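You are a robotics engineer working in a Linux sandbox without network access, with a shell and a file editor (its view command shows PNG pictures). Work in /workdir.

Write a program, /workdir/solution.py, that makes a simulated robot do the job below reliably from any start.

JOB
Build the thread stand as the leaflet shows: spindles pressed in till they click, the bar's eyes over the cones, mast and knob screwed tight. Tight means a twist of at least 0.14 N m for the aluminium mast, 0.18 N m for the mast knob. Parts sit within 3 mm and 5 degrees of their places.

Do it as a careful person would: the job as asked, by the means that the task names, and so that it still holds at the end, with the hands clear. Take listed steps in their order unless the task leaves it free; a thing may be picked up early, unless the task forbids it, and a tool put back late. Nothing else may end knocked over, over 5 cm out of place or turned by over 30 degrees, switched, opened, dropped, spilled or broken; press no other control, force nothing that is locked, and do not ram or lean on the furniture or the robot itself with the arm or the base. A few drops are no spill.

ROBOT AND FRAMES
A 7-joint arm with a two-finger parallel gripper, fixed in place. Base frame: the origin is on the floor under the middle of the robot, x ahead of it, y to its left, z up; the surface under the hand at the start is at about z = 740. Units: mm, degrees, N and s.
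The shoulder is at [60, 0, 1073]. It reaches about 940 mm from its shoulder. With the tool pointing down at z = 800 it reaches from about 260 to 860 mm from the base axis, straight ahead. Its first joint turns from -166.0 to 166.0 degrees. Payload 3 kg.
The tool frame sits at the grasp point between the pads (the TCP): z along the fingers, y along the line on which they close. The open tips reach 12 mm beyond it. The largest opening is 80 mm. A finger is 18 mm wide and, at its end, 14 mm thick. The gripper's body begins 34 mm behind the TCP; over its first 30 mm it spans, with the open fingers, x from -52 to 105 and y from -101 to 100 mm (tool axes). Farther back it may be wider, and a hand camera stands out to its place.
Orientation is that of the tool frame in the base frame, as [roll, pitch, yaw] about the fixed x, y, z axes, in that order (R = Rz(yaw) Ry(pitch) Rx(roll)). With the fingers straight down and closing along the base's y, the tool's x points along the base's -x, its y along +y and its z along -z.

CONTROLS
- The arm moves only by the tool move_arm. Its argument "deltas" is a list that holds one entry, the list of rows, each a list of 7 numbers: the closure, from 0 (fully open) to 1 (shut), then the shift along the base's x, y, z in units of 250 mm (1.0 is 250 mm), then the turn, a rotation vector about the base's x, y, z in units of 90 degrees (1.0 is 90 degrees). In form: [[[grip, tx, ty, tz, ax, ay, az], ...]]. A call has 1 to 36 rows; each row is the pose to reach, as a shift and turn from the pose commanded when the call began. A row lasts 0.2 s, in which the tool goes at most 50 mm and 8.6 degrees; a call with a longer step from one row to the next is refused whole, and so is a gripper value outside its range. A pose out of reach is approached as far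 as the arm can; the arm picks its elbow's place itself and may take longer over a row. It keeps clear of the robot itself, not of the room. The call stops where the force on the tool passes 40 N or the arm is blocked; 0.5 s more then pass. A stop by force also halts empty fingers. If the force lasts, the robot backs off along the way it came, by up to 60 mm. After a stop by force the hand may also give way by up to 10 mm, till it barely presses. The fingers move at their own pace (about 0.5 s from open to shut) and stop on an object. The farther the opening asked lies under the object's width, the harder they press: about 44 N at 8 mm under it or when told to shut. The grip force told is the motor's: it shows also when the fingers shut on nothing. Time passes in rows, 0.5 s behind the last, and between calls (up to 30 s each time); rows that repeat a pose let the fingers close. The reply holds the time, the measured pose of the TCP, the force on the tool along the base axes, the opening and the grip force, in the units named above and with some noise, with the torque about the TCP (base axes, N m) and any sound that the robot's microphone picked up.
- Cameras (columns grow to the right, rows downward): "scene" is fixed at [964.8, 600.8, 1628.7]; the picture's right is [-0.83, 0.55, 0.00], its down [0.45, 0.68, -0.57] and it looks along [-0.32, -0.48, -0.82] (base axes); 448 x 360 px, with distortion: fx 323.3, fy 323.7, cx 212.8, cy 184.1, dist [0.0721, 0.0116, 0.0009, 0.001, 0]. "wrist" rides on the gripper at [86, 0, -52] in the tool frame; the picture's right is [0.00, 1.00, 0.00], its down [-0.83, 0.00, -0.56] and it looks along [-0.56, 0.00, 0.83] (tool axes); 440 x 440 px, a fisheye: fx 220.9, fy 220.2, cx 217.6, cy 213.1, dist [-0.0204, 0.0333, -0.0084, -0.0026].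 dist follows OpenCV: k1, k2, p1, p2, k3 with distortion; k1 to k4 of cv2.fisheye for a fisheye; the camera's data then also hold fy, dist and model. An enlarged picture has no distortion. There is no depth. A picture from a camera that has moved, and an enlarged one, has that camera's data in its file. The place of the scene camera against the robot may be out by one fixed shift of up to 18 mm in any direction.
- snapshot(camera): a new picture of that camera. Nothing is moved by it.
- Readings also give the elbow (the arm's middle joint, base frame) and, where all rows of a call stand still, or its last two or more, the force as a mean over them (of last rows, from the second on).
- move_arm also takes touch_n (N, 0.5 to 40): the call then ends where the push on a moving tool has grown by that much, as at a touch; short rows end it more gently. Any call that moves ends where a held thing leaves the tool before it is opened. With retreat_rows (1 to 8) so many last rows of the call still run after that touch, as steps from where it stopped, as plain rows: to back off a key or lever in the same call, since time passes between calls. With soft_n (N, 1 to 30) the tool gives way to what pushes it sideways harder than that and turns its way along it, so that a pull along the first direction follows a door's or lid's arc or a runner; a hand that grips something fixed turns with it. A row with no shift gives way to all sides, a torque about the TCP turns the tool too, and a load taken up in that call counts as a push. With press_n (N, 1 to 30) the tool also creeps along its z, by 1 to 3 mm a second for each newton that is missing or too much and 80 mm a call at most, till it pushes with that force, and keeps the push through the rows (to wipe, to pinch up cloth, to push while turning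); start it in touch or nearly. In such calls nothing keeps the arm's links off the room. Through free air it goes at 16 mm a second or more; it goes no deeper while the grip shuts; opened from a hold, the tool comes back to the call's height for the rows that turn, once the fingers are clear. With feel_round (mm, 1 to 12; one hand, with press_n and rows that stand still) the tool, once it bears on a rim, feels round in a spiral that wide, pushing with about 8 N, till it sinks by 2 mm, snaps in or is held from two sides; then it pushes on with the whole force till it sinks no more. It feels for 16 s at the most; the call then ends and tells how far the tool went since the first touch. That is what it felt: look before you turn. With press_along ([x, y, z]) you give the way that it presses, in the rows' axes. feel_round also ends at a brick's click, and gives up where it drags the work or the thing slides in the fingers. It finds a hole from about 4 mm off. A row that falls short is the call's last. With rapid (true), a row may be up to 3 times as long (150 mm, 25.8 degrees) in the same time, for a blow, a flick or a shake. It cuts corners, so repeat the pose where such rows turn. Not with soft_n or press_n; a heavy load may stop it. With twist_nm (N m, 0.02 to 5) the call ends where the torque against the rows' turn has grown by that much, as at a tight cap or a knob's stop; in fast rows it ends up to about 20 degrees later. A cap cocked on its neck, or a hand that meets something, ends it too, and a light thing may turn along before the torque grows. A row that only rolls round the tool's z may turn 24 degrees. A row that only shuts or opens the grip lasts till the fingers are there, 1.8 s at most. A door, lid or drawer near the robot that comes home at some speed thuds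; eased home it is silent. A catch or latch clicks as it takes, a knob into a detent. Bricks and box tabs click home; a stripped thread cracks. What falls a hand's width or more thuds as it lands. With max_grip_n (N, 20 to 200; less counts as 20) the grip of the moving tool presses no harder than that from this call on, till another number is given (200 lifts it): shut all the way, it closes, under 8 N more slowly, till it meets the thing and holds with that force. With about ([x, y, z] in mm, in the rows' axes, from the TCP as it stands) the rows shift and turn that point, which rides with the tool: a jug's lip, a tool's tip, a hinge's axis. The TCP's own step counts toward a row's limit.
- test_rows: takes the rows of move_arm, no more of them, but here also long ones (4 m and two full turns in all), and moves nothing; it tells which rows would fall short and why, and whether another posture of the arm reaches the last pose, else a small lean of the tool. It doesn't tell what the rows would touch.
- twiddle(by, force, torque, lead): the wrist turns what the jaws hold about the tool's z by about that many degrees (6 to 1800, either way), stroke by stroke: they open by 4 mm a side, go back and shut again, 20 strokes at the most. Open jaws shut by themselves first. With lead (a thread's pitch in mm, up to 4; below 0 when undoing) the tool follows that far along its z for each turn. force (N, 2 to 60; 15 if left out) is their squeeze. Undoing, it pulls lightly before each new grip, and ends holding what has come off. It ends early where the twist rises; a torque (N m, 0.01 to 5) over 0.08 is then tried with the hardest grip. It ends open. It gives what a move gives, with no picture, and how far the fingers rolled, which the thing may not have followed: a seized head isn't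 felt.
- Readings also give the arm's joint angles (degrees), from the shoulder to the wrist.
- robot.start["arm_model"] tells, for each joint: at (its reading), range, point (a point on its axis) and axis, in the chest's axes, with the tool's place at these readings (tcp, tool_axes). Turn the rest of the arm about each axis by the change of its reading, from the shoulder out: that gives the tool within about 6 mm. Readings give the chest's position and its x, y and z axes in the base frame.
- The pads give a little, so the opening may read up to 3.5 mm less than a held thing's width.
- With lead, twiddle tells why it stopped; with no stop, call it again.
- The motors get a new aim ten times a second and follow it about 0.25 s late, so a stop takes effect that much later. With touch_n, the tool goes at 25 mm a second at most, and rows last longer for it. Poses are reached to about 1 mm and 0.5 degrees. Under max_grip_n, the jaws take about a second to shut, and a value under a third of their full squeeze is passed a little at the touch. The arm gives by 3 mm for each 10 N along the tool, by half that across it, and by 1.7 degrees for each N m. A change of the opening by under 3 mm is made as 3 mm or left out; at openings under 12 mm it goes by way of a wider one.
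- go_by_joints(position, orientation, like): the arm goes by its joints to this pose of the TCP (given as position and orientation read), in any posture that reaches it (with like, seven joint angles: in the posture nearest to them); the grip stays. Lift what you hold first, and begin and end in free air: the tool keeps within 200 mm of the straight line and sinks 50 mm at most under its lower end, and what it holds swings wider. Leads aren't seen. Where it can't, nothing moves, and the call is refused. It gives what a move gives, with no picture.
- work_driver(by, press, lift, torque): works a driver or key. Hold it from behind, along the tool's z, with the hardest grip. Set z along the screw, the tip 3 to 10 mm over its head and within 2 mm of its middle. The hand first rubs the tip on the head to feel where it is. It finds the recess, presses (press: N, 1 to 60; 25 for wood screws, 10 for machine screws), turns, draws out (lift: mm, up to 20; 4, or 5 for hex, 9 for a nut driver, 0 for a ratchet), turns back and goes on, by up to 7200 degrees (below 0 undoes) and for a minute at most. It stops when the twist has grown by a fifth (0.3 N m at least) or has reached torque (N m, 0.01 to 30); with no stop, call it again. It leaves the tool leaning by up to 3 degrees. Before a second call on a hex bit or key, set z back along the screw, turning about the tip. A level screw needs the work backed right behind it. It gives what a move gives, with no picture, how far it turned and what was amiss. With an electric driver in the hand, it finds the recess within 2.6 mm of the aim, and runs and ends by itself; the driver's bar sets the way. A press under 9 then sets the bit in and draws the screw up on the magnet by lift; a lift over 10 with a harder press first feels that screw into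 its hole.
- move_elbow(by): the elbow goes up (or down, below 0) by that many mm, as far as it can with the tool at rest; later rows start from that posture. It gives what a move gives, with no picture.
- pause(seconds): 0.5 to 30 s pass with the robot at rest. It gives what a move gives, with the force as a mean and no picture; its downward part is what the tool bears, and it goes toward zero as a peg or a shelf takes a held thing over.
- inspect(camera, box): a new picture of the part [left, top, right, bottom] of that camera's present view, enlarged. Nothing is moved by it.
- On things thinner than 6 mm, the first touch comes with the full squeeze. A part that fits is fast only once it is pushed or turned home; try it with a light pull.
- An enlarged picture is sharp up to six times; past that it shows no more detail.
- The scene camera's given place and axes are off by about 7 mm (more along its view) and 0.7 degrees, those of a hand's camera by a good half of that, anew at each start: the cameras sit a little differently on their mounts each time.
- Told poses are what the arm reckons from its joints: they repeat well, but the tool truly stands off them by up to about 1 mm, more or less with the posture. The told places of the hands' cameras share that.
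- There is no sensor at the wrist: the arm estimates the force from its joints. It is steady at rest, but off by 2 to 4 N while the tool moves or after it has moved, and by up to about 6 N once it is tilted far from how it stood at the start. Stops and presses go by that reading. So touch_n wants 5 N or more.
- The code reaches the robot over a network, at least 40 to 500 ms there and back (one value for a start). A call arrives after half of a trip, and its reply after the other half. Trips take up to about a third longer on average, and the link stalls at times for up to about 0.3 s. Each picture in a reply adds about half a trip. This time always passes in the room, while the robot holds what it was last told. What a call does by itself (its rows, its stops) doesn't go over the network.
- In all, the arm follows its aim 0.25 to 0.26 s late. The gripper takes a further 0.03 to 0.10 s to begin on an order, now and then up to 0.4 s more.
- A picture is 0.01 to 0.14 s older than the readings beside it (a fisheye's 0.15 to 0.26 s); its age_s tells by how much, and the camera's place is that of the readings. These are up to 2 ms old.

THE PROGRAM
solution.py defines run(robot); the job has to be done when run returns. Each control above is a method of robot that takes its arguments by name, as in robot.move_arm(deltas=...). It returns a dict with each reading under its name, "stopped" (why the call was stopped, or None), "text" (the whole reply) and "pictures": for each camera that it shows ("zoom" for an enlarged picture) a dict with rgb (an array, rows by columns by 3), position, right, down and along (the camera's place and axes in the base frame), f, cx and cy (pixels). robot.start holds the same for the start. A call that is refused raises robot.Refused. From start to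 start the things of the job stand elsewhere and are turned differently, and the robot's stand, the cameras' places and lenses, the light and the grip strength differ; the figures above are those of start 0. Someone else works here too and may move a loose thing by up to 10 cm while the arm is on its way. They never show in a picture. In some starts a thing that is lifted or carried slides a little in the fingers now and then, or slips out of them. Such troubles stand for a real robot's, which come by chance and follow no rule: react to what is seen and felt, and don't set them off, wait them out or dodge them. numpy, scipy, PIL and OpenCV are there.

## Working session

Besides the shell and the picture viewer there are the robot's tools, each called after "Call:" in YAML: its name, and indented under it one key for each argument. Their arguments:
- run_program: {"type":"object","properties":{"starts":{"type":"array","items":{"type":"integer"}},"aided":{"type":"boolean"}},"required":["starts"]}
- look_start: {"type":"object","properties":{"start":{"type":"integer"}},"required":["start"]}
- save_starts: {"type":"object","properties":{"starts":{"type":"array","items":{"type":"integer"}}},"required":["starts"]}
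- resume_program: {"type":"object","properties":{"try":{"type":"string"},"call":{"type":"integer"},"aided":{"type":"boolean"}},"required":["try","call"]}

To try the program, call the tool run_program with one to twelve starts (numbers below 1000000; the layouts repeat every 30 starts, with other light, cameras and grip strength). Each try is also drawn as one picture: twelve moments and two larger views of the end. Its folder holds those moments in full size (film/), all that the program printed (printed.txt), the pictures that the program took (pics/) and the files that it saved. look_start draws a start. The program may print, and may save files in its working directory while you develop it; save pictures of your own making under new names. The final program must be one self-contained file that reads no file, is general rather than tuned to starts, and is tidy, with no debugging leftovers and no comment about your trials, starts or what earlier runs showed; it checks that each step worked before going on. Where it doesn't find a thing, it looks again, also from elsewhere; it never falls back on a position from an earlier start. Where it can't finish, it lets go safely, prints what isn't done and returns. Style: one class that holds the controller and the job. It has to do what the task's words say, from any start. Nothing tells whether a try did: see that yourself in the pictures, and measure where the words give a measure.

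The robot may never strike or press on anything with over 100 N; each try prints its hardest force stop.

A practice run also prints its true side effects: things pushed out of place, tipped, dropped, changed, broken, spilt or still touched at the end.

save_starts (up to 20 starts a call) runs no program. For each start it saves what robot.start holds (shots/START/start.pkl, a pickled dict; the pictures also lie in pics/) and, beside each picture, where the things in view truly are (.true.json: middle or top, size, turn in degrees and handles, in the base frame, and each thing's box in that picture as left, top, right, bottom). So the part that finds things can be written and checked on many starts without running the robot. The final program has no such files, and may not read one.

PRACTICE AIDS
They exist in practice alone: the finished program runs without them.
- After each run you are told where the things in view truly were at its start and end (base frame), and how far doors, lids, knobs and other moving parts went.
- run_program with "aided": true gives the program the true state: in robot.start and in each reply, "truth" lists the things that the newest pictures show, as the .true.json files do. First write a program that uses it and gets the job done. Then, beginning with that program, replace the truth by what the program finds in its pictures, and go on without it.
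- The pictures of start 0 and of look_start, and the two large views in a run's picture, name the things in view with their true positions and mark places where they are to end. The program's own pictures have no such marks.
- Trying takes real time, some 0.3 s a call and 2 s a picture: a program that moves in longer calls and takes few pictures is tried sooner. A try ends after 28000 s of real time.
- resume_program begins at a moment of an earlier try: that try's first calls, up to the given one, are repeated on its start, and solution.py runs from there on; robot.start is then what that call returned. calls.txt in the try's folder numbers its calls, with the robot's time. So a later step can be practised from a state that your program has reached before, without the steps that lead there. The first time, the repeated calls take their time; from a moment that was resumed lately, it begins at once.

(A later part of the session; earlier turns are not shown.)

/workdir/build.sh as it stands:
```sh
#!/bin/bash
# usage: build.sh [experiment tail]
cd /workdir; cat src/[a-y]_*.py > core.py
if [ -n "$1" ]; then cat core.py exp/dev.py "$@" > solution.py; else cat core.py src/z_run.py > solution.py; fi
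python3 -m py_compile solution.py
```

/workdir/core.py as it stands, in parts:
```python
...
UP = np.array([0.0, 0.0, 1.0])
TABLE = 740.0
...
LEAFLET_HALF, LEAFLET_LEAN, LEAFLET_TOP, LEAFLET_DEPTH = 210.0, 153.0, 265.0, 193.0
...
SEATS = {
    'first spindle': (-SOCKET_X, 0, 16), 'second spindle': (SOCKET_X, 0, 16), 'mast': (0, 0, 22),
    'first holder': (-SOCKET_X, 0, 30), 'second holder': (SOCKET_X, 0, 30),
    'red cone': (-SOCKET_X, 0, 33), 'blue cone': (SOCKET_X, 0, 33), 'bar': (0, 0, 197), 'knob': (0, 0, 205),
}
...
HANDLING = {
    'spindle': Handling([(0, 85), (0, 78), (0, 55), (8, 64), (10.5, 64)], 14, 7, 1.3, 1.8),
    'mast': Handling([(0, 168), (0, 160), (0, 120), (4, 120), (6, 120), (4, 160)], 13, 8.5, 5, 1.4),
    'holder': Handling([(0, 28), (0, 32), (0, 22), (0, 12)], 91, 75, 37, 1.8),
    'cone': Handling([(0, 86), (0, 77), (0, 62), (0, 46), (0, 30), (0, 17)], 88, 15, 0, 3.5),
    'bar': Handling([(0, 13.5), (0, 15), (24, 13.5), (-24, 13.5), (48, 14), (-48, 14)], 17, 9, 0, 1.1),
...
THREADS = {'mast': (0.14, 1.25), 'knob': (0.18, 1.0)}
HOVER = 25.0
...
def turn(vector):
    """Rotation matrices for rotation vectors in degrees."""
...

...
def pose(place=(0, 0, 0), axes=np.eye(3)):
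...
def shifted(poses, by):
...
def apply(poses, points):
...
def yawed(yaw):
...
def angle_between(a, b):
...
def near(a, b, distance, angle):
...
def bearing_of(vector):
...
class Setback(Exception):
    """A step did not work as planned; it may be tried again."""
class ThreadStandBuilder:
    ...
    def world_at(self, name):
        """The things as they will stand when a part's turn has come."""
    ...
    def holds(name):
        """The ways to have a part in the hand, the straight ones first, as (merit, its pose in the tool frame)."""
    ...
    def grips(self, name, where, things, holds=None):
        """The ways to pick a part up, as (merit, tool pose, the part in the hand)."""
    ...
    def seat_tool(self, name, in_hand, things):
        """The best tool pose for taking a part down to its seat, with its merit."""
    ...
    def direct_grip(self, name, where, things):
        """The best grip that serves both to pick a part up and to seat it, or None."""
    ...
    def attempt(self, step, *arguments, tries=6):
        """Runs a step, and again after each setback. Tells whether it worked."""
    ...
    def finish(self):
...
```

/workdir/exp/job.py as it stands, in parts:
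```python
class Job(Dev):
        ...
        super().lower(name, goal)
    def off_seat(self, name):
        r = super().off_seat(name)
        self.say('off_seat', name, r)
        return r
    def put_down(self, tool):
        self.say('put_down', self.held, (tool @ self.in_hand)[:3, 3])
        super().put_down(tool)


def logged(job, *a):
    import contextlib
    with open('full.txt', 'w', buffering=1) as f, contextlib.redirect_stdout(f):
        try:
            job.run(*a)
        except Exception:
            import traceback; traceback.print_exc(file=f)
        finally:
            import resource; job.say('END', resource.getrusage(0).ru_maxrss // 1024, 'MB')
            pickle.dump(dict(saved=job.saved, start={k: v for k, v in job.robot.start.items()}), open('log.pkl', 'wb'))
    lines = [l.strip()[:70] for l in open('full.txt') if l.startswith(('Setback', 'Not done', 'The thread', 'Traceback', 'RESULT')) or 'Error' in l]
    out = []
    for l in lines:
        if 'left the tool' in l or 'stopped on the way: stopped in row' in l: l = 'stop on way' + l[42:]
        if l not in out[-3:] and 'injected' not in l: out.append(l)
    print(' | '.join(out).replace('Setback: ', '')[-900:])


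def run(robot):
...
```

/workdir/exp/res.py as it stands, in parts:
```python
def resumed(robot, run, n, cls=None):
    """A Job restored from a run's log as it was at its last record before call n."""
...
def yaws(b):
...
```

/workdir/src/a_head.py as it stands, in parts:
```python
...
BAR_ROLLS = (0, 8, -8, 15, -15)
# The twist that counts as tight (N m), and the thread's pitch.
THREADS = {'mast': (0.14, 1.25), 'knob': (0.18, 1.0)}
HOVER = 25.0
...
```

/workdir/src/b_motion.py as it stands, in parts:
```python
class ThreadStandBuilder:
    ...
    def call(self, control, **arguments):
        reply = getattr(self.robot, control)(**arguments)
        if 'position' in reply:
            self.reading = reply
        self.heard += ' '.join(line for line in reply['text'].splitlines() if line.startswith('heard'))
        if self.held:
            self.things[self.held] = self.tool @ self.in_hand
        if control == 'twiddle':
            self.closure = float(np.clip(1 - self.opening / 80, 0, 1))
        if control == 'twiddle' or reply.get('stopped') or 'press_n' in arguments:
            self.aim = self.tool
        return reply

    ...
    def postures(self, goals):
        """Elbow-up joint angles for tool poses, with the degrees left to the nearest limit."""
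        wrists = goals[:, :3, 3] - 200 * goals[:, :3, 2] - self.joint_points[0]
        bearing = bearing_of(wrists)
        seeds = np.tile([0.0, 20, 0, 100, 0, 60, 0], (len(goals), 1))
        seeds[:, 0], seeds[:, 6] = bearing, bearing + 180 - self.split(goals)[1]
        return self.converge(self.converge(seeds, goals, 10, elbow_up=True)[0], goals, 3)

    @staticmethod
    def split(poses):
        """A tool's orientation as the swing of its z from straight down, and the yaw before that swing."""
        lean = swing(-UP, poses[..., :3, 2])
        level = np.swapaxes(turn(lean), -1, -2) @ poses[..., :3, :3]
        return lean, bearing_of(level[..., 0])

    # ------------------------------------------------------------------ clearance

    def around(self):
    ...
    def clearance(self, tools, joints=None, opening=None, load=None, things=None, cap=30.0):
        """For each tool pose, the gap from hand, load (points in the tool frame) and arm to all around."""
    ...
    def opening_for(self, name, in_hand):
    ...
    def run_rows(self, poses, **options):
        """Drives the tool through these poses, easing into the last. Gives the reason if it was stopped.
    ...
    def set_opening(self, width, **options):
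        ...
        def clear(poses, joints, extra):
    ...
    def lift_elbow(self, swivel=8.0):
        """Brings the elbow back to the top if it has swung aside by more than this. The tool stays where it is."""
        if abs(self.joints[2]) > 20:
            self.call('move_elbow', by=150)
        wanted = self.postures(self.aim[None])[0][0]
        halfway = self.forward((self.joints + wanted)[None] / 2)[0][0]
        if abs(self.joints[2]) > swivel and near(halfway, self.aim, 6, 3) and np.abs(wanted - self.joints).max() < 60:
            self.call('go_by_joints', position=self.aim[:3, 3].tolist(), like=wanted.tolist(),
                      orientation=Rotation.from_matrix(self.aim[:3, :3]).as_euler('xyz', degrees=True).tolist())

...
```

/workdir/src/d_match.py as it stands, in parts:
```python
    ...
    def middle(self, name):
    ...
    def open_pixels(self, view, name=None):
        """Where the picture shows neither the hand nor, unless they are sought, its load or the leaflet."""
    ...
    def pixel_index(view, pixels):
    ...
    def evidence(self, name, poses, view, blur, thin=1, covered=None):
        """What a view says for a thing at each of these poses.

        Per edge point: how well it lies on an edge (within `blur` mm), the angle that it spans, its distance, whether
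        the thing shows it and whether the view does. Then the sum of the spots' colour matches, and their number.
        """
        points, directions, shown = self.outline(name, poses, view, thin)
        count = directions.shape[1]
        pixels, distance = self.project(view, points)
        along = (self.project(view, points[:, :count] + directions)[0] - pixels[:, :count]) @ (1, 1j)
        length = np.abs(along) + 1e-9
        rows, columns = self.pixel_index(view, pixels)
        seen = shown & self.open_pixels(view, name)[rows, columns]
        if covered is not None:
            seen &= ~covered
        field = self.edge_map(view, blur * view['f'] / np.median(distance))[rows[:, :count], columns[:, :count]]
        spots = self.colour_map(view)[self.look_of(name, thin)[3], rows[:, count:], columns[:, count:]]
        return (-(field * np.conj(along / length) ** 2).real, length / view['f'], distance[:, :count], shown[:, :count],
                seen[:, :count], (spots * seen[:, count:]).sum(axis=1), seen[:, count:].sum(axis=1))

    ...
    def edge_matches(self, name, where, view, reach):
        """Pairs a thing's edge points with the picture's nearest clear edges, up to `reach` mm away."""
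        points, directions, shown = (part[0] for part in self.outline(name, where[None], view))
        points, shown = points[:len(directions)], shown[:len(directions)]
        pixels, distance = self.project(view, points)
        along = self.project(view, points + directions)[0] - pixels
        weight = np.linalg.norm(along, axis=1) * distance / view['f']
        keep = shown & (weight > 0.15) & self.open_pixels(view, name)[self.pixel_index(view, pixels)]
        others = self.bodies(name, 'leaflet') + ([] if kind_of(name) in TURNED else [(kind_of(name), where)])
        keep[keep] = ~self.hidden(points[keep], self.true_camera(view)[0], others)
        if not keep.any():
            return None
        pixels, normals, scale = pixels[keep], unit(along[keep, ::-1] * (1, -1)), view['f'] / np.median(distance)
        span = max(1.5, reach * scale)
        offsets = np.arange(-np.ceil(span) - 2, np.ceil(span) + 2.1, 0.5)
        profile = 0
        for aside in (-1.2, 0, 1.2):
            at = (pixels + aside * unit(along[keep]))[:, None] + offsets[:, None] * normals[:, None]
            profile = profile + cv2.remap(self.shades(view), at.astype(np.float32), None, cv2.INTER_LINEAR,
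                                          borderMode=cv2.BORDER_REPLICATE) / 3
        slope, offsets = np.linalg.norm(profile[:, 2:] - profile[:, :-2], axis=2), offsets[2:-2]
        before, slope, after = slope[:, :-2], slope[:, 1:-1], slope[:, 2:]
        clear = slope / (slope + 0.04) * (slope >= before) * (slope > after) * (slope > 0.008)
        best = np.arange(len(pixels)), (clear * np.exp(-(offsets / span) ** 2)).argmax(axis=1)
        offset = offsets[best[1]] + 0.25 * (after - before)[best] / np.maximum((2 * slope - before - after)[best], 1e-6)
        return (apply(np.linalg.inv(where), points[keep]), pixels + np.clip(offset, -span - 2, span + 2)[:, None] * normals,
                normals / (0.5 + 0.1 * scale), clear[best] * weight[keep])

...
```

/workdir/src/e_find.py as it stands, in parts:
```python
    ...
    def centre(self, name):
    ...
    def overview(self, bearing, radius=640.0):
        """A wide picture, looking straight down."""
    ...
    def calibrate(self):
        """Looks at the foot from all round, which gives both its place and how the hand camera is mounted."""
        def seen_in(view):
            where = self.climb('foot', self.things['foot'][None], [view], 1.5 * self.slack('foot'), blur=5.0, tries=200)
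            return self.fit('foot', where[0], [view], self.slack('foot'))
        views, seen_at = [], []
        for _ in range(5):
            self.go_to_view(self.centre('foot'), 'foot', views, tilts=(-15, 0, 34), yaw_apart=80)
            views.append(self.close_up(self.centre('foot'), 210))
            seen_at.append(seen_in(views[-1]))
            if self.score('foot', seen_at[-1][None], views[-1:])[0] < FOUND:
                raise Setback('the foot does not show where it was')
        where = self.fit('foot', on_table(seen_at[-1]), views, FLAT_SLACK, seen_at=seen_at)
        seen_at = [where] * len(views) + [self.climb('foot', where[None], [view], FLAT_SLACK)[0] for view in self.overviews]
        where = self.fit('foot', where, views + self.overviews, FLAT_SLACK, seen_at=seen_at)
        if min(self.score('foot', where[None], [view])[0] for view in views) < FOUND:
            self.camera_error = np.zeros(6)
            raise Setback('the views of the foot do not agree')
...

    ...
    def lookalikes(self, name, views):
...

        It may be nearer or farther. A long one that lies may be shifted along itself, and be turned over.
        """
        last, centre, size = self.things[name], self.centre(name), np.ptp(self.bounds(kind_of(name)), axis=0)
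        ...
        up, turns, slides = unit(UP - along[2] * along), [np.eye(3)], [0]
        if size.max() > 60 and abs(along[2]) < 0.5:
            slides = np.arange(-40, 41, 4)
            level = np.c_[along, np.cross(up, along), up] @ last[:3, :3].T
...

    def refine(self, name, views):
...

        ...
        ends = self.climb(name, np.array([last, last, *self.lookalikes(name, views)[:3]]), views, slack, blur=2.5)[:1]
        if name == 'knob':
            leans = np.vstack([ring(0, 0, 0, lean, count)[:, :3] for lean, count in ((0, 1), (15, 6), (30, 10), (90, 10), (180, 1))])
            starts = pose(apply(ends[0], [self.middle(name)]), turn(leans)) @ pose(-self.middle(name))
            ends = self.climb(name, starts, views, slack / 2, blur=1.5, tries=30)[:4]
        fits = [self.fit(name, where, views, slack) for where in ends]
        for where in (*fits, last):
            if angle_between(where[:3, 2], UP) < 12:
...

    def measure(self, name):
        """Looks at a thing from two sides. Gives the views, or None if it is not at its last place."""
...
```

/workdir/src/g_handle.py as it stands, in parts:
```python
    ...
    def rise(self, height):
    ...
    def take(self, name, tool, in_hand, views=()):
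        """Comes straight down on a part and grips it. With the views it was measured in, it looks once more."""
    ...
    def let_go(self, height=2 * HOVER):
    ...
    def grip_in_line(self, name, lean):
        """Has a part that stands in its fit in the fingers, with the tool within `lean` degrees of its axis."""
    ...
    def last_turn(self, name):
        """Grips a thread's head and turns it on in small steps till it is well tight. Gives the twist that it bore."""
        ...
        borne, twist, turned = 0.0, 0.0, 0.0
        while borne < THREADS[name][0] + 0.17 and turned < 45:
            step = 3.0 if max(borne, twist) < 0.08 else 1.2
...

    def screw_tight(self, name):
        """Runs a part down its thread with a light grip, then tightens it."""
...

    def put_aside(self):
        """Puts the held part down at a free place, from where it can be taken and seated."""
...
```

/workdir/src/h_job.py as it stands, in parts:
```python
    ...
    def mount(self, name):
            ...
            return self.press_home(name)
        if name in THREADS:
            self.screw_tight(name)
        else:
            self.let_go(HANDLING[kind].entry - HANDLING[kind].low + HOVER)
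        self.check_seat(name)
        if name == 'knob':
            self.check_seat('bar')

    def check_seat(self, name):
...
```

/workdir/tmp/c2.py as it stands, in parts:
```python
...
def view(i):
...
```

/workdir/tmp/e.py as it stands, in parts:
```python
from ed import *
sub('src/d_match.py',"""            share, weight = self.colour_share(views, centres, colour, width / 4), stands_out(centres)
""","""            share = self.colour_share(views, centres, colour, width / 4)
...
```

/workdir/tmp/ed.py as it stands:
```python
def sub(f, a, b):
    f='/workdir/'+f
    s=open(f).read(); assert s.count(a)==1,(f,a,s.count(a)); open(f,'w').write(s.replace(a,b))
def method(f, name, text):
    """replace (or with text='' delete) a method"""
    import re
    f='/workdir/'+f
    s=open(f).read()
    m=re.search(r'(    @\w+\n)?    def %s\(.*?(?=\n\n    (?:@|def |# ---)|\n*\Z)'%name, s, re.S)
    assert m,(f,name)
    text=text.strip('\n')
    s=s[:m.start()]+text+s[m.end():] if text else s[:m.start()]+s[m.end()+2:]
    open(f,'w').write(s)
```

```bash
cd /workdir/tmp && python3 - <<'EOF'
from ed import *
sub('src/b_motion.py','near(halfway, self.aim, 6, 3)','near(halfway, self.aim, 10, 4)')
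# leaflet hides only what is behind it
sub('src/d_match.py','''    @staticmethod
    def shades(view):''','''    def in_sight(self, view, name, points, at):
        """Which points of a thing, at these pixels, are hidden by neither the hand nor the leaflet."""
        seen = self.open_pixels(view, name)[at]
        if 'leaflet' in self.things:
            leaflet = self.things['leaflet']
            face = leaflet[:3, :3] @ (0, -LEAFLET_TOP, LEAFLET_LEAN)
            before = ((points - leaflet[:3, 3]) @ face) * ((view['eye'] - leaflet[:3, 3]) @ face) > 0
            seen = seen | before & self.open_pixels(view, 'leaflet')[at]
        return seen

    @staticmethod
    def shades(view):''')
sub('src/d_match.py','seen = shown & self.open_pixels(view, name)[rows, columns]','seen = shown & self.in_sight(view, name, points, (rows, columns))')
sub('src/d_match.py','& self.open_pixels(view, name)[self.pixel_index(view, pixels)]\n        others','& self.in_sight(view, name, points, self.pixel_index(view, pixels))\n        others')
sub('src/e_find.py','''        It may be nearer or farther. A long one that lies may be shifted along itself, and be turned over.
''','''        It may be nearer or farther. A long one that lies may be shifted along itself, and be turned over. The bar on
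        the mast may point any way.
''')
sub('src/e_find.py','''        if size.max() > 60 and abs(along[2]) < 0.5:
''','''        if name == 'bar' and centre[2] > TABLE + SEATS[name][2]:
            turns = yawed(np.arange(-90, 90, 5.0))
        elif size.max() > 60 and abs(along[2]) < 0.5:
''')
method('src/g_handle.py','screw_tight','''
    def twiddle(self, name, by):
        """Turns a part on along its thread with a light grip. Tells whether the twist rose."""
        tight, pitch = THREADS[name]
        self.held = None
        return bool(self.call('twiddle', by=by, force=20, torque=tight + 0.07, lead=pitch)['stopped'])

    def screw_near(self, name):
        """Runs a part down its thread, but leaves most of the last turn."""
        self.grip_in_line(name, 2.5)
        seat = self.seat(name)
        way = min((self.things[name] - seat)[2, 3], HANDLING[name].low) - 1.2
        for _ in range(3 * (way > 0.5)):
            if self.twiddle(name, 120 * way / THREADS[name][1]):
                break
        self.things[name] = shifted(seat, UP)
        self.let_go(name=name)

    def screw_tight(self, name):
        """Runs a part down to the end of its thread, then tightens it."""
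        self.grip_in_line(name, 2.5)
        lowest, enough, twist = self.tool[2, 3] - HANDLING[name].low - 3, THREADS[name][0] + 0.03, 0.0
        for count in range(6):
            if twist < enough and self.tool[2, 3] > lowest:
                twist = self.last_turn(name) if self.twiddle(name, 1800) or count > 1 else 0.0
        self.rise(2 * HOVER)
        if twist < enough:
            raise Setback(f'the {name} has not come tight')

    def swing_bar(self, angle):
        """Takes the bar by an end and turns it about the mast."""
        seat = self.seat('bar')
        arc = seat @ pose(axes=yawed(np.linspace(0, angle, 2 + int(abs(angle) / 3)))) @ np.linalg.inv(seat)
        others = {name: where for name, where in self.things.items() if name != 'bar'}
        for _, tool, in_hand in self.grips('bar', self.things['bar'], self.things):
            joints, room = self.postures(arc @ tool)
            if (room.min() > 5 and np.ptp(joints[:, 6]) < 180
                    and self.clearance(arc @ tool, joints, self.opening_for('bar', in_hand), things=others).min() > 1):
                self.take('bar', tool, in_hand)
                self.run_rows(arc[1:] @ self.aim, touch_n=10)
                return self.let_go()
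        raise Setback('the bar cannot be turned')
''')
sub('src/g_handle.py','''        self.things[name] = shifted(seat, UP)
        self.let_go(name=name)
''','''        self.held, self.things[name] = None, shifted(seat, UP)
        self.set_opening(self.opening_for(name, self.in_hand))
        self.rise(2 * HOVER)
''')
sub('src/g_handle.py','''        for _ in range(5):
            grip = self.direct_grip(name, self.things[name], self.world_at(name))
            if grip:
                return *grip[1:], views
''','''        for _ in range(5):
            things = self.world_at(name)
            grip = self.direct_grip(name, self.things[name], things)
            if grip:
                return *grip[1:], views
            if not any(self.seat_tool(name, in_hand, things) for _, in_hand in self.holds(name)):
                raise Setback(f'the place of the {name} is out of reach')
''')
method('src/h_job.py','off_seat','''
    def off_seat(self, name):
        """Looks at a part on the stand. Gives its distance from its seat, its lean, and for the bar how far it is askew."""
        built, self.built = self.built, [other for other in self.built if other != name]
        self.things[name] = self.seat(name)
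        try:
            if not self.measure(name):
                raise Setback(f'the {name} is not seen in its place')
        finally:
            self.built = built
        miss = np.linalg.inv(self.seat(name)) @ self.things[name]
        return (np.linalg.norm(apply(miss, [self.middle(name)]) - self.middle(name)), angle_between(miss[:3, 2], UP),
                ((bearing_of(miss[:3, 0]) + 90) % 180 - 90) * (name == 'bar'))

    def sits(self, name):
        distance, lean, askew = self.off_seat(name)
        return distance < 2.8 and max(lean, abs(askew)) < 3.5

    def straighten_bar(self):
        """Sets the bar's eyes over the cones. Once the knob is tight, the bar can no longer be turned."""
        for _ in range(4):
            askew = self.off_seat('bar')[2]
            if abs(askew) < 2:
                return
            self.swing_bar(-askew)
        raise Setback('the bar stays askew')
''')
method('src/h_job.py','check_seat','')
sub('src/h_job.py','''        if name in THREADS:
            self.screw_tight(name)
''','''        if name == 'knob':
            self.screw_near(name)
            self.straighten_bar()
        if name in THREADS:
            self.screw_tight(name)
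''')
sub('src/h_job.py','''        self.check_seat(name)
        if name == 'knob':
            self.check_seat('bar')
''','''        if not self.sits(name):
            raise Setback(f'the {name} does not sit in its place')
''')
sub('src/h_job.py','''        if self.held:
            self.put_aside()
        self.overview(bearing_of(self.centre('foot')))
''','''        """Sees that the bar has stayed straight, and takes the hand clear."""
        if self.held:
            self.put_aside()
        if 'bar' in self.built and not self.sits('bar'):
            self.built.remove('bar')
        self.overview(bearing_of(self.centre('foot')))
''')
EOF
cd .. && ./build.sh exp/job.py && sed -n 1,200p src/h_job.py | head -70; grep -n "off_seat\|check_seat" exp/*.py | head
```

```text
    # ------------------------------------------------------------------ the job

    def off_seat(self, name):
        """Looks at a part on the stand. Gives its distance from its seat, its lean, and for the bar how far it is askew."""
        built, self.built = self.built, [other for other in self.built if other != name]
        self.things[name] = self.seat(name)
        try:
            if not self.measure(name):
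                raise Setback(f'the {name} is not seen in its place')
        finally:
            self.built = built
        miss = np.linalg.inv(self.seat(name)) @ self.things[name]
        return (np.linalg.norm(apply(miss, [self.middle(name)]) - self.middle(name)), angle_between(miss[:3, 2], UP),
                ((bearing_of(miss[:3, 0]) + 90) % 180 - 90) * (name == 'bar'))

    def sits(self, name):
        distance, lean, askew = self.off_seat(name)
        return distance < 2.8 and max(lean, abs(askew)) < 3.5

    def straighten_bar(self):
        """Sets the bar's eyes over the cones. Once the knob is tight, the bar can no longer be turned."""
        for _ in range(4):
            askew = self.off_seat('bar')[2]
            if abs(askew) < 2:
                return
            self.swing_bar(-askew)
        raise Setback('the bar stays askew')

    def entered(self, name):
        """Whether a part that has to be pressed or screwed home already stands in its fit."""
        miss = np.linalg.inv(self.seat(name)) @ self.things[name]
        return (np.hypot(*miss[:2, 3]) < 6 and angle_between(miss[:3, 2], UP) < 10
                and -4 < miss[2, 3] < HANDLING[kind_of(name)].entry and (name in THREADS or 'spindle' in name))

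    def mount(self, name):
        """One step of the leaflet."""
        kind = kind_of(name)
        if self.held != name:
            if self.held:
                self.put_aside()
            views = self.locate(name)
            if not self.entered(name):
                self.pick_up(name, *self.choose_grip(name, views))
        elif self.misses == 2:
            self.locate('foot')
        if self.held:
            self.lower(name, self.bring(name))
        if kind == 'spindle':
            return self.press_home(name)
        if name == 'knob':
            self.screw_near(name)
            self.straighten_bar()
        if name in THREADS:
            self.screw_tight(name)
        else:
            self.let_go(HANDLING[kind].entry - HANDLING[kind].low + HOVER)
        if not self.sits(name):
            raise Setback(f'the {name} does not sit in its place')

    def prepare(self):
        self.survey()
        self.calibrate()

    def make_ready(self, name):
        """Moves a part now if the half-built stand would leave no way to take it to its seat."""
        if self.held:
            self.put_aside()
        if name in self.things and not self.direct_grip(name, self.things[name], self.world_at(name)):
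            self.choose_grip(name, self.locate(name))
exp/job.py:76:    def off_seat(self, name):
exp/job.py:77:        r = super().off_seat(name)
exp/job.py:78:        self.say('off_seat', name, r)
```

```bash
cd /workdir/tmp && python3 - <<'EOF'
from ed import *
sub('src/a_head.py','''# The twist that counts as tight (N m), and the thread's pitch.
THREADS = {'mast': (0.14, 1.25), 'knob': (0.18, 1.0)}''','''# The twist that counts as tight (N m), the thread's pitch and its length.
Thread = namedtuple('Thread', 'tight pitch length')
THREADS = {'mast': Thread(0.14, 1.25, 5.0), 'knob': Thread(0.18, 1.0, 6.0)}''')
sub('src/g_handle.py','THREADS[name][0] + 0.17','THREADS[name].tight + 0.17')
sub('src/g_handle.py','''        tight, pitch = THREADS[name]
        self.held = None
        return bool(self.call('twiddle', by=by, force=20, torque=tight + 0.07, lead=pitch)['stopped'])''','''        self.held, thread = None, THREADS[name]
        return bool(self.call('twiddle', by=by, force=20, torque=thread.tight + 0.07, lead=thread.pitch)['stopped'])''')
sub('src/g_handle.py','''        seat = self.seat(name)
        way = min((self.things[name] - seat)[2, 3], HANDLING[name].low) - 1.2
        for _ in range(3 * (way > 0.5)):
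            if self.twiddle(name, 120 * way / THREADS[name][1]):
''','''        seat, thread = self.seat(name), THREADS[name]
        turns = min((self.things[name] - seat)[2, 3], thread.length) / thread.pitch - 0.7
        for _ in range(3 if turns > 0.5 else 0):
            if self.twiddle(name, 360 * turns / 3):
''')
sub('src/g_handle.py','''        lowest, enough, twist = self.tool[2, 3] - HANDLING[name].low - 3, THREADS[name][0] + 0.03, 0.0''','''        lowest, enough, twist = self.tool[2, 3] - THREADS[name].length - 3, THREADS[name].tight + 0.03, 0.0''')
EOF
cd .. && cat > exp/x.py <<'EOF'

def run(robot):
    b = resumed(robot, '023_start14', 285)
    b.held = None
    b.rise(50)
    b.things['knob'] = b.seat('knob')
    def go():
        print('RESULT', b.attempt(b.mount, 'knob'), yaws(b))
        b.built.append('knob')
        b.finish()
        print('RESULT', b.built)
    b.run = go
    logged(b)
EOF
./build.sh exp/job.py exp/res.py exp/x.py
```

```text
(no output)
```

Call:
resume_program:
  try: "023_start14"
  call: 285
  aided: true

```text
start 14: the program ran to its end; ended at 942 s after 84 calls; force stops 0; side effects: none; picture: runs/030_start14/film.png
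truly, at the start (base frame, mm): oblong iron foot middle [569.0, 550.0, 757.0], turned 169.0 degrees; cone holder middle [672.0, 141.0, 756.0], turned -23.0 degrees; red thread cone middle [578.0, 256.0, 792.0], turned -25.0 degrees; cone holder middle [667.0, 395.0, 764.0], turned -104.0 degrees; blue thread cone middle [695.0, 260.0, 800.0], turned 55.0 degrees; thread guide bar middle [379.0, 685.0, 760.0], turned 138.0 degrees; wooden spindle middle [352.0, 588.0, 800.0], turned 138.0 degrees; wooden spindle middle [307.0, 629.0, 800.0], turned 138.0 degrees; aluminium mast middle [254.0, 677.0, 844.0], turned 138.0 degrees; mast knob middle [182.0, 666.0, 748.0], turned -80.0 degrees; orange t-shirt middle [777.0, 79.0, 746.0], its own corners (two of the hem, then the upper outer ends) [[561.0, -28.0, 742.0], [565.0, -29.0, 756.0], [851.0, 148.0, 749.0], [871.0, 142.0, 748.0]], the middle of its top edge [980.0, 164.0, 749.0], 47% lying open; thread stand leaflet middle [342.0, 264.0, 873.0], turned 131.0 degrees
truly, at the end (base frame, mm): oblong iron foot middle [569.0, 550.0, 757.0], turned 169.0 degrees; cone holder middle [626.0, 538.0, 786.0], turned -31.0 degrees; red thread cone middle [626.0, 538.0, 825.0], turned -66.0 degrees; cone holder middle [513.0, 561.0, 786.0], turned 6.0 degrees; blue thread cone middle [513.0, 561.0, 825.0], turned 59.0 degrees; thread guide bar middle [569.0, 550.0, 941.0], turned 167.0 degrees; wooden spindle middle [626.0, 538.0, 809.0], turned 125.0 degrees; wooden spindle middle [513.0, 561.0, 809.0], turned 127.0 degrees; aluminium mast middle [569.0, 550.0, 858.0], turned 108.0 degrees; mast knob middle [569.0, 550.0, 953.0], turned -104.0 degrees; thread stand leaflet middle [342.0, 264.0, 873.0], turned 131.0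 degrees; mast board middle [330.0, 669.0, 754.0], turned 138.0 degrees
  #286 move_arm  p[567.7, 550.2, 1014.4] d[-0.1 -0.2  0.6] F[-1.2, 0.1, -0.9] T[-0.11, -0.06, 0.1] w44.5 g0.1 q[ 50  41  -4  66   3  72 102]
RESULT True {'foot': 169.0, 'bar': 167.0, 'mast': 108.0, 'knob': -104. | RESULT ['first spindle', 'second spindle', 'mast', 'first holder', 'se
```

```bash
cd /workdir && cut -c1-220 runs/030_start14/full.txt
```

```text
[796s cpu 0] MOUNT knob
  #287 move_arm  p[540.1, 577.5, 1083.6] d[-0.5 -0.1 -0.4] F[-1.3, 0.4, 1.1] T[0.01, -0.15, -0.16] w44.5 g0.1 q[51 42 -2 55  1 83 95]
  #288 inspect
[798s cpu 1] refine knob True [0.74] at [568.61 550.32 952.79] tilt 2.1 yaw -0.1 err [-0.39  0.32 -1.21] true yaw 49.0
  #289 move_arm  p[541.2, 523.4, 1083.4] d[-0.1  0.4 -0.4] F[-1.5, 1.9, -0.2] T[-0.21, -0.21, 0.02] w44.5 g0.1 q[39 31 11 74 -6 76  5]
  #290 inspect
[803s cpu 2] refine knob True [0.68, 0.81] at [568.57 550.51 953.11] tilt 0.0 yaw 0.2 err [-0.43  0.51 -0.89] true yaw 49.0
[803s cpu 2] take knob point [ 0. -0. 15.] tilt 0.0 tool [567.89 550.32 960.11] lean (array([ 0., -0.,  0.]), np.float64(-171.40114784928357))
  #291 move_arm  p[541.3, 523.4, 1083.4] d[ 0.   0.3 -0.3] F[-1.41, 1.92, -0.12] T[-0.22, -0.2, 0.02] w44.5 g0.1 q[39 31 11 74 -6 76  5]
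  #292 move_arm  p[568.0, 550.7, 1010.2] d[0.1 0.4 0.1] F[-1.5, 2.4, -0.7] T[-0.39, -0.24, 0.14] w44.5 g0.1 q[44 41  5 67 -4 72 40]
  #293 move_arm  p[567.6, 550.3, 999.8] d[-0.3 -0.  -0.3] F[-1.8, 2.2, -0.9] T[-0.31, -0.19, 0.21] w44.5 g0.1 q[44 42  5 68 -4 71 40]
  #294 move_arm {'touch_n': 10} p[567.9, 550.6, 960.0] d[ 0.   0.3 -0.1] F[-0.5, 1.3, 0.7] T[-0.16, -0.02, 0.09] w44.5 g0.0 q[44 43  5 71 -4 66 41]
  #295 move_arm  p[567.9, 550.2, 960.1] d[ 0.  -0.2  0. ] F[-0.59, 0.23, 0.28] T[-0.13, -0.02, 0.05] w28.9 g26.0 q[44 43  5 71 -4 66 41]
  #296 move_arm  p[567.9, 550.3, 960.1] d[ 0.  -0.1  0. ] F[-0.37, 1.0, 0.21] T[-0.17, 0.04, 0.01] w42.6 g0.0 q[44 43  5 71 -4 66 41]
  #297 move_arm  p[567.8, 550.3, 1009.9] d[-0.1 -0.1 -0.2] F[-0.4, 1.2, -2.3] T[-0.32, 0.06, 0.06] w42.6 g0.1 q[44 41  5 67 -4 72 41]
  #298 move_arm  p[531.2, 549.8, 1069.0] d[ 0.1 -0.5 -0.3] F[0.0, 1.5, -0.4] T[-0.24, -0.12, 0.03] w42.6 g0.1 q[46 33  5 71 -3 75 51]
  #299 inspect
[819s cpu 3] refine bar True [0.61] at [568.44 550.53 940.81] tilt 0.0 yaw -176.4 err [-0.56  0.53 -0.19] true yaw -176.0
  #300 move_arm  p[568.1, 514.1, 1069.1] d[-0.3  0.4 -0.1] F[-0.1, 0.9, -1.3] T[-0.03, 0.01, 0.15] w42.6 g0.1 q[ 33  34  18  71 -10  76 -40]
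  #301 inspect
[824s cpu 4] refine bar True [0.62, 0.63] at [568.46 550.5  940.76] tilt 0.0 yaw -176.4 err [-0.54  0.5  -0.24] true yaw -176.0
[824s cpu 4] off_seat bar (np.float64(0.6439167915951479), np.float64(0.00011459665254114654), np.float64(15.012314635477892))
[824s cpu 4] take bar point [-24.   -0.   13.5] tilt 0.0 tool [592.41 552.01 950.26] lean (array([-0.,  0.,  0.]), np.float64(-176.38883321380567))
  #302 move_arm  p[568.1, 514.1, 1069.1] d[-0.3  0.3 -0. ] F[-0.08, 0.94, -1.27] T[-0.03, 0.0, 0.15] w32.7 g0.1 q[ 33  34  18  71 -10  76 -40]
  #303 move_arm  p[592.7, 552.1, 1000.1] d[ 0.3  0.1 -0.2] F[-1.2, 2.0, 0.0] T[-0.08, -0.15, 0.04] w32.7 g0.0 q[44 47  4 58 -3 75 44]
  #304 move_arm  p[592.5, 552.3, 990.7] d[0.1 0.3 0.4] F[-0.2, 1.3, -0.1] T[-0.09, 0.08, 0.16] w32.7 g0.0 q[44 47  4 59 -3 74 44]
  #305 move_arm {'touch_n': 10} p[592.6, 551.5, 950.6] d[ 0.2 -0.5  0.3] F[-0.9, 0.1, -1.4] T[-0.02, -0.27, 0.11] w32.7 g0.0 q[44 48  4 63 -3 69 44]
  #306 move_arm  p[592.6, 551.5, 950.7] d[ 0.1 -0.4  0.4] F[-0.9, 0.05, -1.35] T[-0.02, -0.28, 0.12] w19.0 g26.0 q[44 48  4 63 -3 69 44]
  #307 move_arm {'touch_n': 10} p[591.6, 545.7, 950.7] d[-0.4  0.2  0.4] F[-0.8, 1.7, 1.2] T[-0.29, -0.13, 0.07] w19.0 g26.0 q[45 47  1 66 -1 68 58]
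  #308 move_arm  p[592.7, 545.6, 950.8] d[0.8 0.1 0.4] F[-0.83, 1.48, 1.58] T[-0.26, -0.02, 0.02] w33.1 g0.0 q[45 47  1 65 -1 68 58]
  #309 move_arm  p[592.2, 545.8, 999.6] d[ 0.3  0.3 -0.8] F[-1.3, 1.2, -1.2] T[-0.02, -0.16, 0.04] w33.1 g0.1 q[45 45  1 61 -1 73 58]
  #310 move_arm  p[532.5, 560.0, 1069.7] d[0.2 0.1 0.4] F[-0.1, 1.6, -0.3] T[-0.19, 0.17, 0.17] w33.1 g0.0 q[49 36  2 67 -1 77 65]
  #311 inspect
[843s cpu 4] refine bar True [0.65] at [567.77 550.09 940.91] tilt 0.0 yaw 167.3 err [-1.23  0.09 -0.09] true yaw 167.0
  #312 move_arm  p[568.1, 513.4, 1069.4] d[0.3 0.1 0.1] F[0.0, 1.8, -0.4] T[-0.3, -0.05, -0.07] w33.1 g0.1 q[ 34  34  17  71 -10  76 -40]
  #313 inspect
[848s cpu 5] refine bar True [0.65, 0.72] at [567.88 550.08 940.87] tilt 0.0 yaw 167.2 err [-1.12  0.08 -0.13] true yaw 167.0
[848s cpu 5] off_seat bar (np.float64(0.2810654714131904), np.float64(0.00011459665254114654), np.float64(-1.3557406202000806))
[848s cpu 5] take knob point [ 0. -0. 15.] tilt 0.0 tool [567.89 550.32 961.  ] lean (array([ 0., -0.,  0.]), np.float64(-36.40114784928357))
  #314 move_arm  p[568.1, 513.4, 1069.3] d[0.2 0.1 0. ] F[-0.45, 1.93, -0.94] T[-0.25, -0.09, -0.02] w42.9 g0.0 q[ 34  34  17  71 -10  76 -40]
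  #315 move_arm  p[568.0, 550.8, 1011.2] d[0.1 0.5 0.2] F[-0.8, 0.5, -0.2] T[-0.28, -0.08, -0.08] w42.9 g0.1 q[ 32  44  24  66 -17  74 -89]
  #316 move_elbow {'by': 150} p[567.5, 550.4, 1011.1] d[-0.4 -0.   0.1] F[-0.7, -0.4, -1.4] T[-0.02, 0.03, 0.16] w42.9 g0.1 q[ 44  41   5  67  -3  72 -95] out of reach, approached as far as the arm can: row 1
  #317 move_arm  p[567.6, 550.1, 1000.5] d[-0.3 -0.2 -0.5] F[-1.1, 1.1, -0.8] T[-0.18, -0.07, 0.0] w42.9 g0.0 q[ 44  41   5  68  -3  71 -95]
  #318 move_arm {'touch_n': 10} p[567.8, 550.7, 961.1] d[-0.1  0.4  0.1] F[-1.1, 1.3, 0.1] T[-0.28, 0.0, 0.07] w42.9 g0.0 q[ 44  43   5  71  -4  66 -95]
  #319 move_arm  p[567.8, 550.7, 961.1] d[-0.1  0.3  0.1] F[-1.02, 1.2, 0.21] T[-0.27, 0.0, 0.08] w29.3 g26.0 q[ 44  43   5  71  -4  66 -95]
  #320 twiddle {'by': 1800, 'force': 20, 'torque': 0.25, 'lead': 1.0} p[568.7, 550.1, 961.0] d[0. 0. 0.] F[-1.53, -0.58, -0.02] T[0.01, -0.06, 0.14] w44.8 g0.1 q[52 43 -7 70  5 66  3] fingers rolled: 149.0 strokes: 3 sto
  #321 move_arm {'twist_nm': 0.6} p[568.7, 550.1, 960.9] d[ 0.   0.  -0.1] F[-1.46, -0.65, 0.01] T[0.02, -0.07, 0.16] w44.8 g0.0 q[52 43 -7 70  5 66  3]
  #322 move_arm {'twist_nm': 0.6} p[568.6, 550.2, 960.9] d[-0.1  0.1 -0.1] F[0.3, 0.0, -0.3] T[-0.08, -0.05, 0.2] w44.8 g0.1 q[52 43 -7 70  5 66  5]
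  #323 move_arm {'twist_nm': 0.6} p[568.7, 550.1, 960.9] d[ 0.  -0.  -0.1] F[1.0, 0.3, -0.8] T[-0.23, -0.03, 0.14] w44.8 g0.2 q[52 43 -8 70  6 66  7]
  #324 move_arm {'twist_nm': 0.6} p[568.8, 550.1, 960.9] d[ 0.1 -0.  -0. ] F[0.3, 0.5, -0.3] T[-0.14, 0.08, 0.04] w44.8 g0.1 q[52 44 -8 70  6 66  9]
  #325 move_arm {'twist_nm': 0.6} p[568.8, 550.1, 960.9] d[ 0.1 -0.  -0. ] F[-0.2, -0.8, -1.6] T[-0.08, 0.05, 0.29] w44.8 g0.0 q[53 44 -8 70  6 66 11]
  #326 move_arm  p[568.8, 550.1, 960.9] d[ 0.1 -0.  -0. ] F[-0.21, -0.76, -1.58] T[-0.08, 0.05, 0.29] w28.9 g25.7 q[53 44 -8 70  6 66 11]
  #327 move_arm {'twist_nm': 0.6} p[568.8, 550.1, 960.9] d[ 0.1 -0.  -0. ] F[-1.2, -0.8, -1.6] T[0.05, -0.05, 0.42] w28.9 g25.8 q[53 44 -8 70  6 66 13]
  #328 move_arm {'twist_nm': 0.6} p[568.8, 550.1, 960.9] d[ 0.1 -0.  -0. ] F[-1.5, -0.3, -1.9] T[0.06, -0.14, 0.46] w28.9 g26.0 q[53 44 -9 70  6 66 15]
  #329 move_arm {'twist_nm': 0.6} p[568.8, 550.2, 960.9] d[ 0.   0.1 -0. ] F[-1.0, -0.4, -1.6] T[0.03, -0.08, 0.34] w28.9 g26.4 q[53 44 -9 70  7 66 16]
  #330 move_arm {'twist_nm': 0.6} p[568.7, 550.1, 960.9] d[-0.1 -0.  -0. ] F[-1.0, -1.1, -1.6] T[0.13, -0.2, 0.36] w28.9 g26.2 q[53 44 -9 70  7 66 16]
  #331 move_arm {'twist_nm': 0.6} p[568.7, 550.1, 960.9] d[-0.1 -0.  -0. ] F[-1.1, -0.3, -1.1] T[0.18, -0.27, 0.39] w28.9 g25.9 q[53 44 -9 70  7 67 18]
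  #332 move_arm {'twist_nm': 0.6} p[568.7, 550.1, 960.9] d[-0. -0. -0.] F[-0.2, 1.1, -0.1] T[-0.08, -0.06, 0.42] w28.9 g26.3 q[54 44 -9 70  7 67 19]
  #333 move_arm {'twist_nm': 0.6} p[568.7, 550.1, 960.9] d[-0. -0. -0.] F[-0.9, 1.2, -0.1] T[0.07, -0.01, 0.36] w29.3 g25.7 q[ 54  44 -10  70   7  67  20]
  #334 move_arm {'twist_nm': 0.6} p[568.7, 550.1, 960.9] d[-0. -0. -0.] F[-1.0, 0.1, -0.4] T[0.1, -0.18, 0.4] w29.3 g25.9 q[ 54  44 -10  70   7  67  21]
  #335 move_arm {'twist_nm': 0.6} p[568.7, 550.2, 960.9] d[-0.   0.1 -0. ] F[-0.5, 0.6, -0.1] T[-0.13, -0.03, 0.38] w29.3 g26.1 q[ 54  44 -10  70   8  67  22]
  #336 move_arm {'twist_nm': 0.6} p[568.8, 550.2, 960.9] d[ 0.1  0.1 -0. ] F[-0.2, 1.2, 0.4] T[-0.28, 0.07, 0.35] w29.3 g26.3 q[ 54  44 -10  70   8  67  23]
  #337 move_arm {'twist_nm': 0.6} p[568.8, 550.2, 960.9] d[ 0.1  0.1 -0. ] F[-1.0, 1.6, 0.8] T[-0.34, -0.16, 0.3] w29.3 g26.1 q[ 54  44 -10  70   8  67  25]
  #338 move_arm {'twist_nm': 0.6} p[568.9, 550.2, 960.9] d[ 0.1  0.  -0. ] F[-0.2, 1.6, 0.9] T[-0.35, 0.03, 0.28] w29.3 g26.5 q[ 54  44 -10  70   8  67  26]
  #339 move_arm {'twist_nm': 0.6} p[568.9, 550.2, 960.9] d[ 0.1  0.  -0. ] F[0.0, 1.7, 0.0] T[-0.08, -0.02, 0.38] w29.3 g25.9 q[ 54  44 -11  70   8  67  27]
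  #340 move_arm {'twist_nm': 0.6} p[568.9, 550.2, 960.9] d[ 0.1  0.  -0. ] F[-0.6, 0.9, 0.4] T[-0.21, -0.09, 0.38] w29.3 g26.1 q[ 54  44 -11  70   8  67  28]
  #341 move_arm {'twist_nm': 0.6} p[568.9, 550.2, 960.9] d[ 0.1  0.  -0. ] F[-0.2, 0.3, 1.4] T[-0.1, -0.08, 0.35] w29.3 g26.4 q[ 55  44 -11  70   8  67  29]
  #342 move_arm {'twist_nm': 0.6} p[569.0, 550.2, 961.0] d[0.1 0.  0.1] F[0.7, 1.1, 1.2] T[-0.26, 0.01, 0.31] w28.9 g26.3 q[ 55  44 -11  70   8  66  30]
  #343 move_arm {'twist_nm': 0.6} p[569.0, 550.2, 961.0] d[0.1 0.  0.1] F[1.4, 0.6, 1.0] T[-0.29, 0.16, 0.15] w28.9 g25.8 q[ 55  44 -11  70   8  66  32]
  #344 move_arm {'twist_nm': 0.6} p[569.0, 550.2, 961.0] d[0.1 0.  0.1] F[1.9, -0.3, -0.5] T[-0.11, 0.15, 0.19] w28.9 g26.0 q[ 55  44 -12  70   9  66  33]
  #345 move_arm {'twist_nm': 0.6} p[569.1, 550.2, 961.0] d[0.2 0.  0. ] F[1.0, -1.1, -0.2] T[-0.04, 0.07, 0.28] w28.9 g26.1 q[ 55  44 -12  70   9  66  34]
  #346 move_arm {'twist_nm': 0.6} p[568.9, 550.0, 961.0] d[-0.1 -0.2  0. ] F[0.9, -0.6, -0.2] T[0.05, 0.14, 0.0] w28.9 g26.3 q[ 55  44 -12  71   9  66  36]
  #347 move_arm {'twist_nm': 0.6} p[568.9, 550.0, 961.0] d[-0.1 -0.1  0. ] F[0.2, -0.3, 0.8] T[-0.08, 0.17, 0.06] w28.5 g26.1 q[ 55  44 -12  71   9  66  36]
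  #348 move_arm {'twist_nm': 0.6} p[569.0, 550.0, 961.0] d[ 0.1 -0.1  0. ] F[1.2, 0.7, 0.0] T[-0.21, 0.2, 0.15] w28.5 g26.0 q[ 56  44 -12  71   9  66  37]
  #349 move_arm {'twist_nm': 0.6} p[569.0, 550.1, 961.0] d[0. 0. 0.] F[0.4, -0.2, 1.3] T[-0.15, 0.08, 0.14] w28.5 g25.8 q[ 56  44 -12  71   9  66  38]
  #350 move_arm {'twist_nm': 0.6} p[569.0, 550.1, 961.0] d[0. 0. 0.] F[1.0, 0.1, 0.6] T[-0.15, 0.09, 0.32] w28.5 g26.1 q[ 56  44 -12  71   9  66  39]
  #351 move_arm {'twist_nm': 0.6} p[569.0, 550.1, 961.0] d[0. 0. 0.] F[0.7, -0.1, 1.1] T[-0.04, 0.12, 0.3] w28.5 g25.5 q[ 56  44 -13  70   9  66  40]
  #352 move_arm {'twist_nm': 0.6} p[569.0, 550.1, 961.0] d[0. 0. 0.] F[0.0, 0.3, 1.1] T[-0.32, 0.0, 0.38] w28.5 g26.0 q[ 56  44 -13  70  10  66  42]
  #353 move_arm {'twist_nm': 0.6} p[569.0, 550.1, 961.0] d[0. 0. 0.] F[0.0, 0.9, 0.1] T[-0.24, -0.1, 0.53] w28.5 g26.0 q[ 56  44 -13  70  10  66  43]
  #354 move_arm {'twist_nm': 0.6} p[569.0, 550.0, 961.0] d[ 0.  -0.1  0. ] F[-1.0, 1.3, 0.4] T[-0.11, -0.3, 0.52] w28.5 g26.3 q[ 56  44 -13  70  10  67  44]
  #355 move_arm  p[568.9, 550.1, 961.0] d[-0.1  0.   0. ] F[-1.52, 1.48, 0.27] T[-0.16, -0.22, -0.07] w42.6 g0.0 q[ 56  44 -13  70  10  67  44]
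  #356 move_arm  p[569.1, 550.1, 1010.3] d[ 0.1  0.  -0.7] F[-0.5, 0.8, 0.4] T[-0.06, -0.18, 0.08] w42.6 g0.1 q[ 56  42 -13  66   9  73  45]
  #357 move_arm  p[529.2, 550.4, 1084.1] d[-0.1  0.1  0.1] F[-0.2, 1.9, 1.0] T[-0.23, 0.1, 0.03] w42.6 g0.1 q[ 58  34 -13  69   7  78  46]
  #358 inspect
[918s cpu 6] refine knob True [0.86] at [568.3  550.44 953.53] tilt 0.0 yaw 168.6 err [-0.7   0.44  0.53] true yaw -104.0
  #359 move_arm  p[568.0, 512.0, 1084.4] d[-0.3  0.2 -0.1] F[-1.9, 1.7, 0.0] T[-0.18, -0.22, 0.08] w42.6 g0.1 q[ 46  33  -2  70   1  78 -45]
  #360 inspect
[923s cpu 7] refine knob True [0.86, 0.74] at [568.54 550.3  953.18] tilt 0.0 yaw 0.4 err [-0.46  0.3   0.18] true yaw -104.0
[923s cpu 7] off_seat knob (np.float64(0.683617710924898), np.float64(0.00011459665254114654), np.float64(0.0))
RESULT True {'foot': 169.0, 'bar': 167.0, 'mast': 108.0, 'knob': -104.0}
  #361 move_arm  p[568.3, 513.3, 1069.1] d[ 0.4 -0.2 -0.2] F[-0.6, 2.0, -0.2] T[-0.34, -0.01, -0.02] w42.6 g0.0 q[ 46  33  -1  71   1  76 -45]
  #362 inspect
[926s cpu 7] refine bar True [0.72] at [568.02 549.61 941.3 ] tilt 0.0 yaw 167.0 err [-0.98 -0.39  0.3 ] true yaw 167.0
  #363 move_arm  p[530.9, 550.0, 1069.8] d[-0.3  0.4  0.2] F[-0.1, 0.3, 0.3] T[-0.14, 0.05, -0.05] w42.6 g0.1 q[ 60  34 -15  71   9  76  46]
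  #364 inspect
[931s cpu 8] refine bar True [0.67, 0.64] at [567.86 549.94 940.86] tilt 0.0 yaw 167.0 err [-1.14 -0.06 -0.14] true yaw 167.0
[931s cpu 8] off_seat bar (np.float64(0.4097938884781442), np.float64(0.00011459665254114654), np.float64(-1.5986331282535673))
  #365 move_arm  p[490.2, 496.2, 1081.9] d[-0.2 -0.   0.6] F[0.1, 0.6, -0.1] T[-0.01, 0.17, 0.06] w42.6 g0.0 q[ 52  12  -3 106  -1  49 -40]
  #366 move_arm  p[452.8, 446.8, 1091.7] d[ 0.2  0.2 -0.4] F[-0.4, 1.2, -0.1] T[-0.1, 0.22, 0.08] w42.6 g0.1 q[  48   -3    1  128   -4   29 -121]
  #367 move_arm  p[429.1, 416.4, 1099.2] d[-0.2  0.4  0.4] F[0.4, 0.0, 0.0] T[-0.05, 0.19, -0.03] w42.6 g0.1 q[  54  -12   -6  140  -11   18 -167]
  #368 inspect
RESULT ['first spindle', 'second spindle', 'mast', 'first holder', 'second holder', 'red cone', 'blue cone', 'bar', 'knob']
[942s cpu 8] END 396 MB
```

```bash
cd /workdir/tmp && python3 - <<'EOF'
from ed import *
sub('src/g_handle.py',"""        for _, tool, in_hand in self.grips('bar', self.things['bar'], self.things):
            joints""","""        ends = [(merit, in_hand) for merit, in_hand in self.holds('bar') if abs(in_hand[0, 3]) > 30]
        for _, tool, in_hand in self.grips('bar', self.things['bar'], self.things, ends):
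            joints""")
EOF
cd ..
./build.sh exp/job.py
```

```text
(no output)
```

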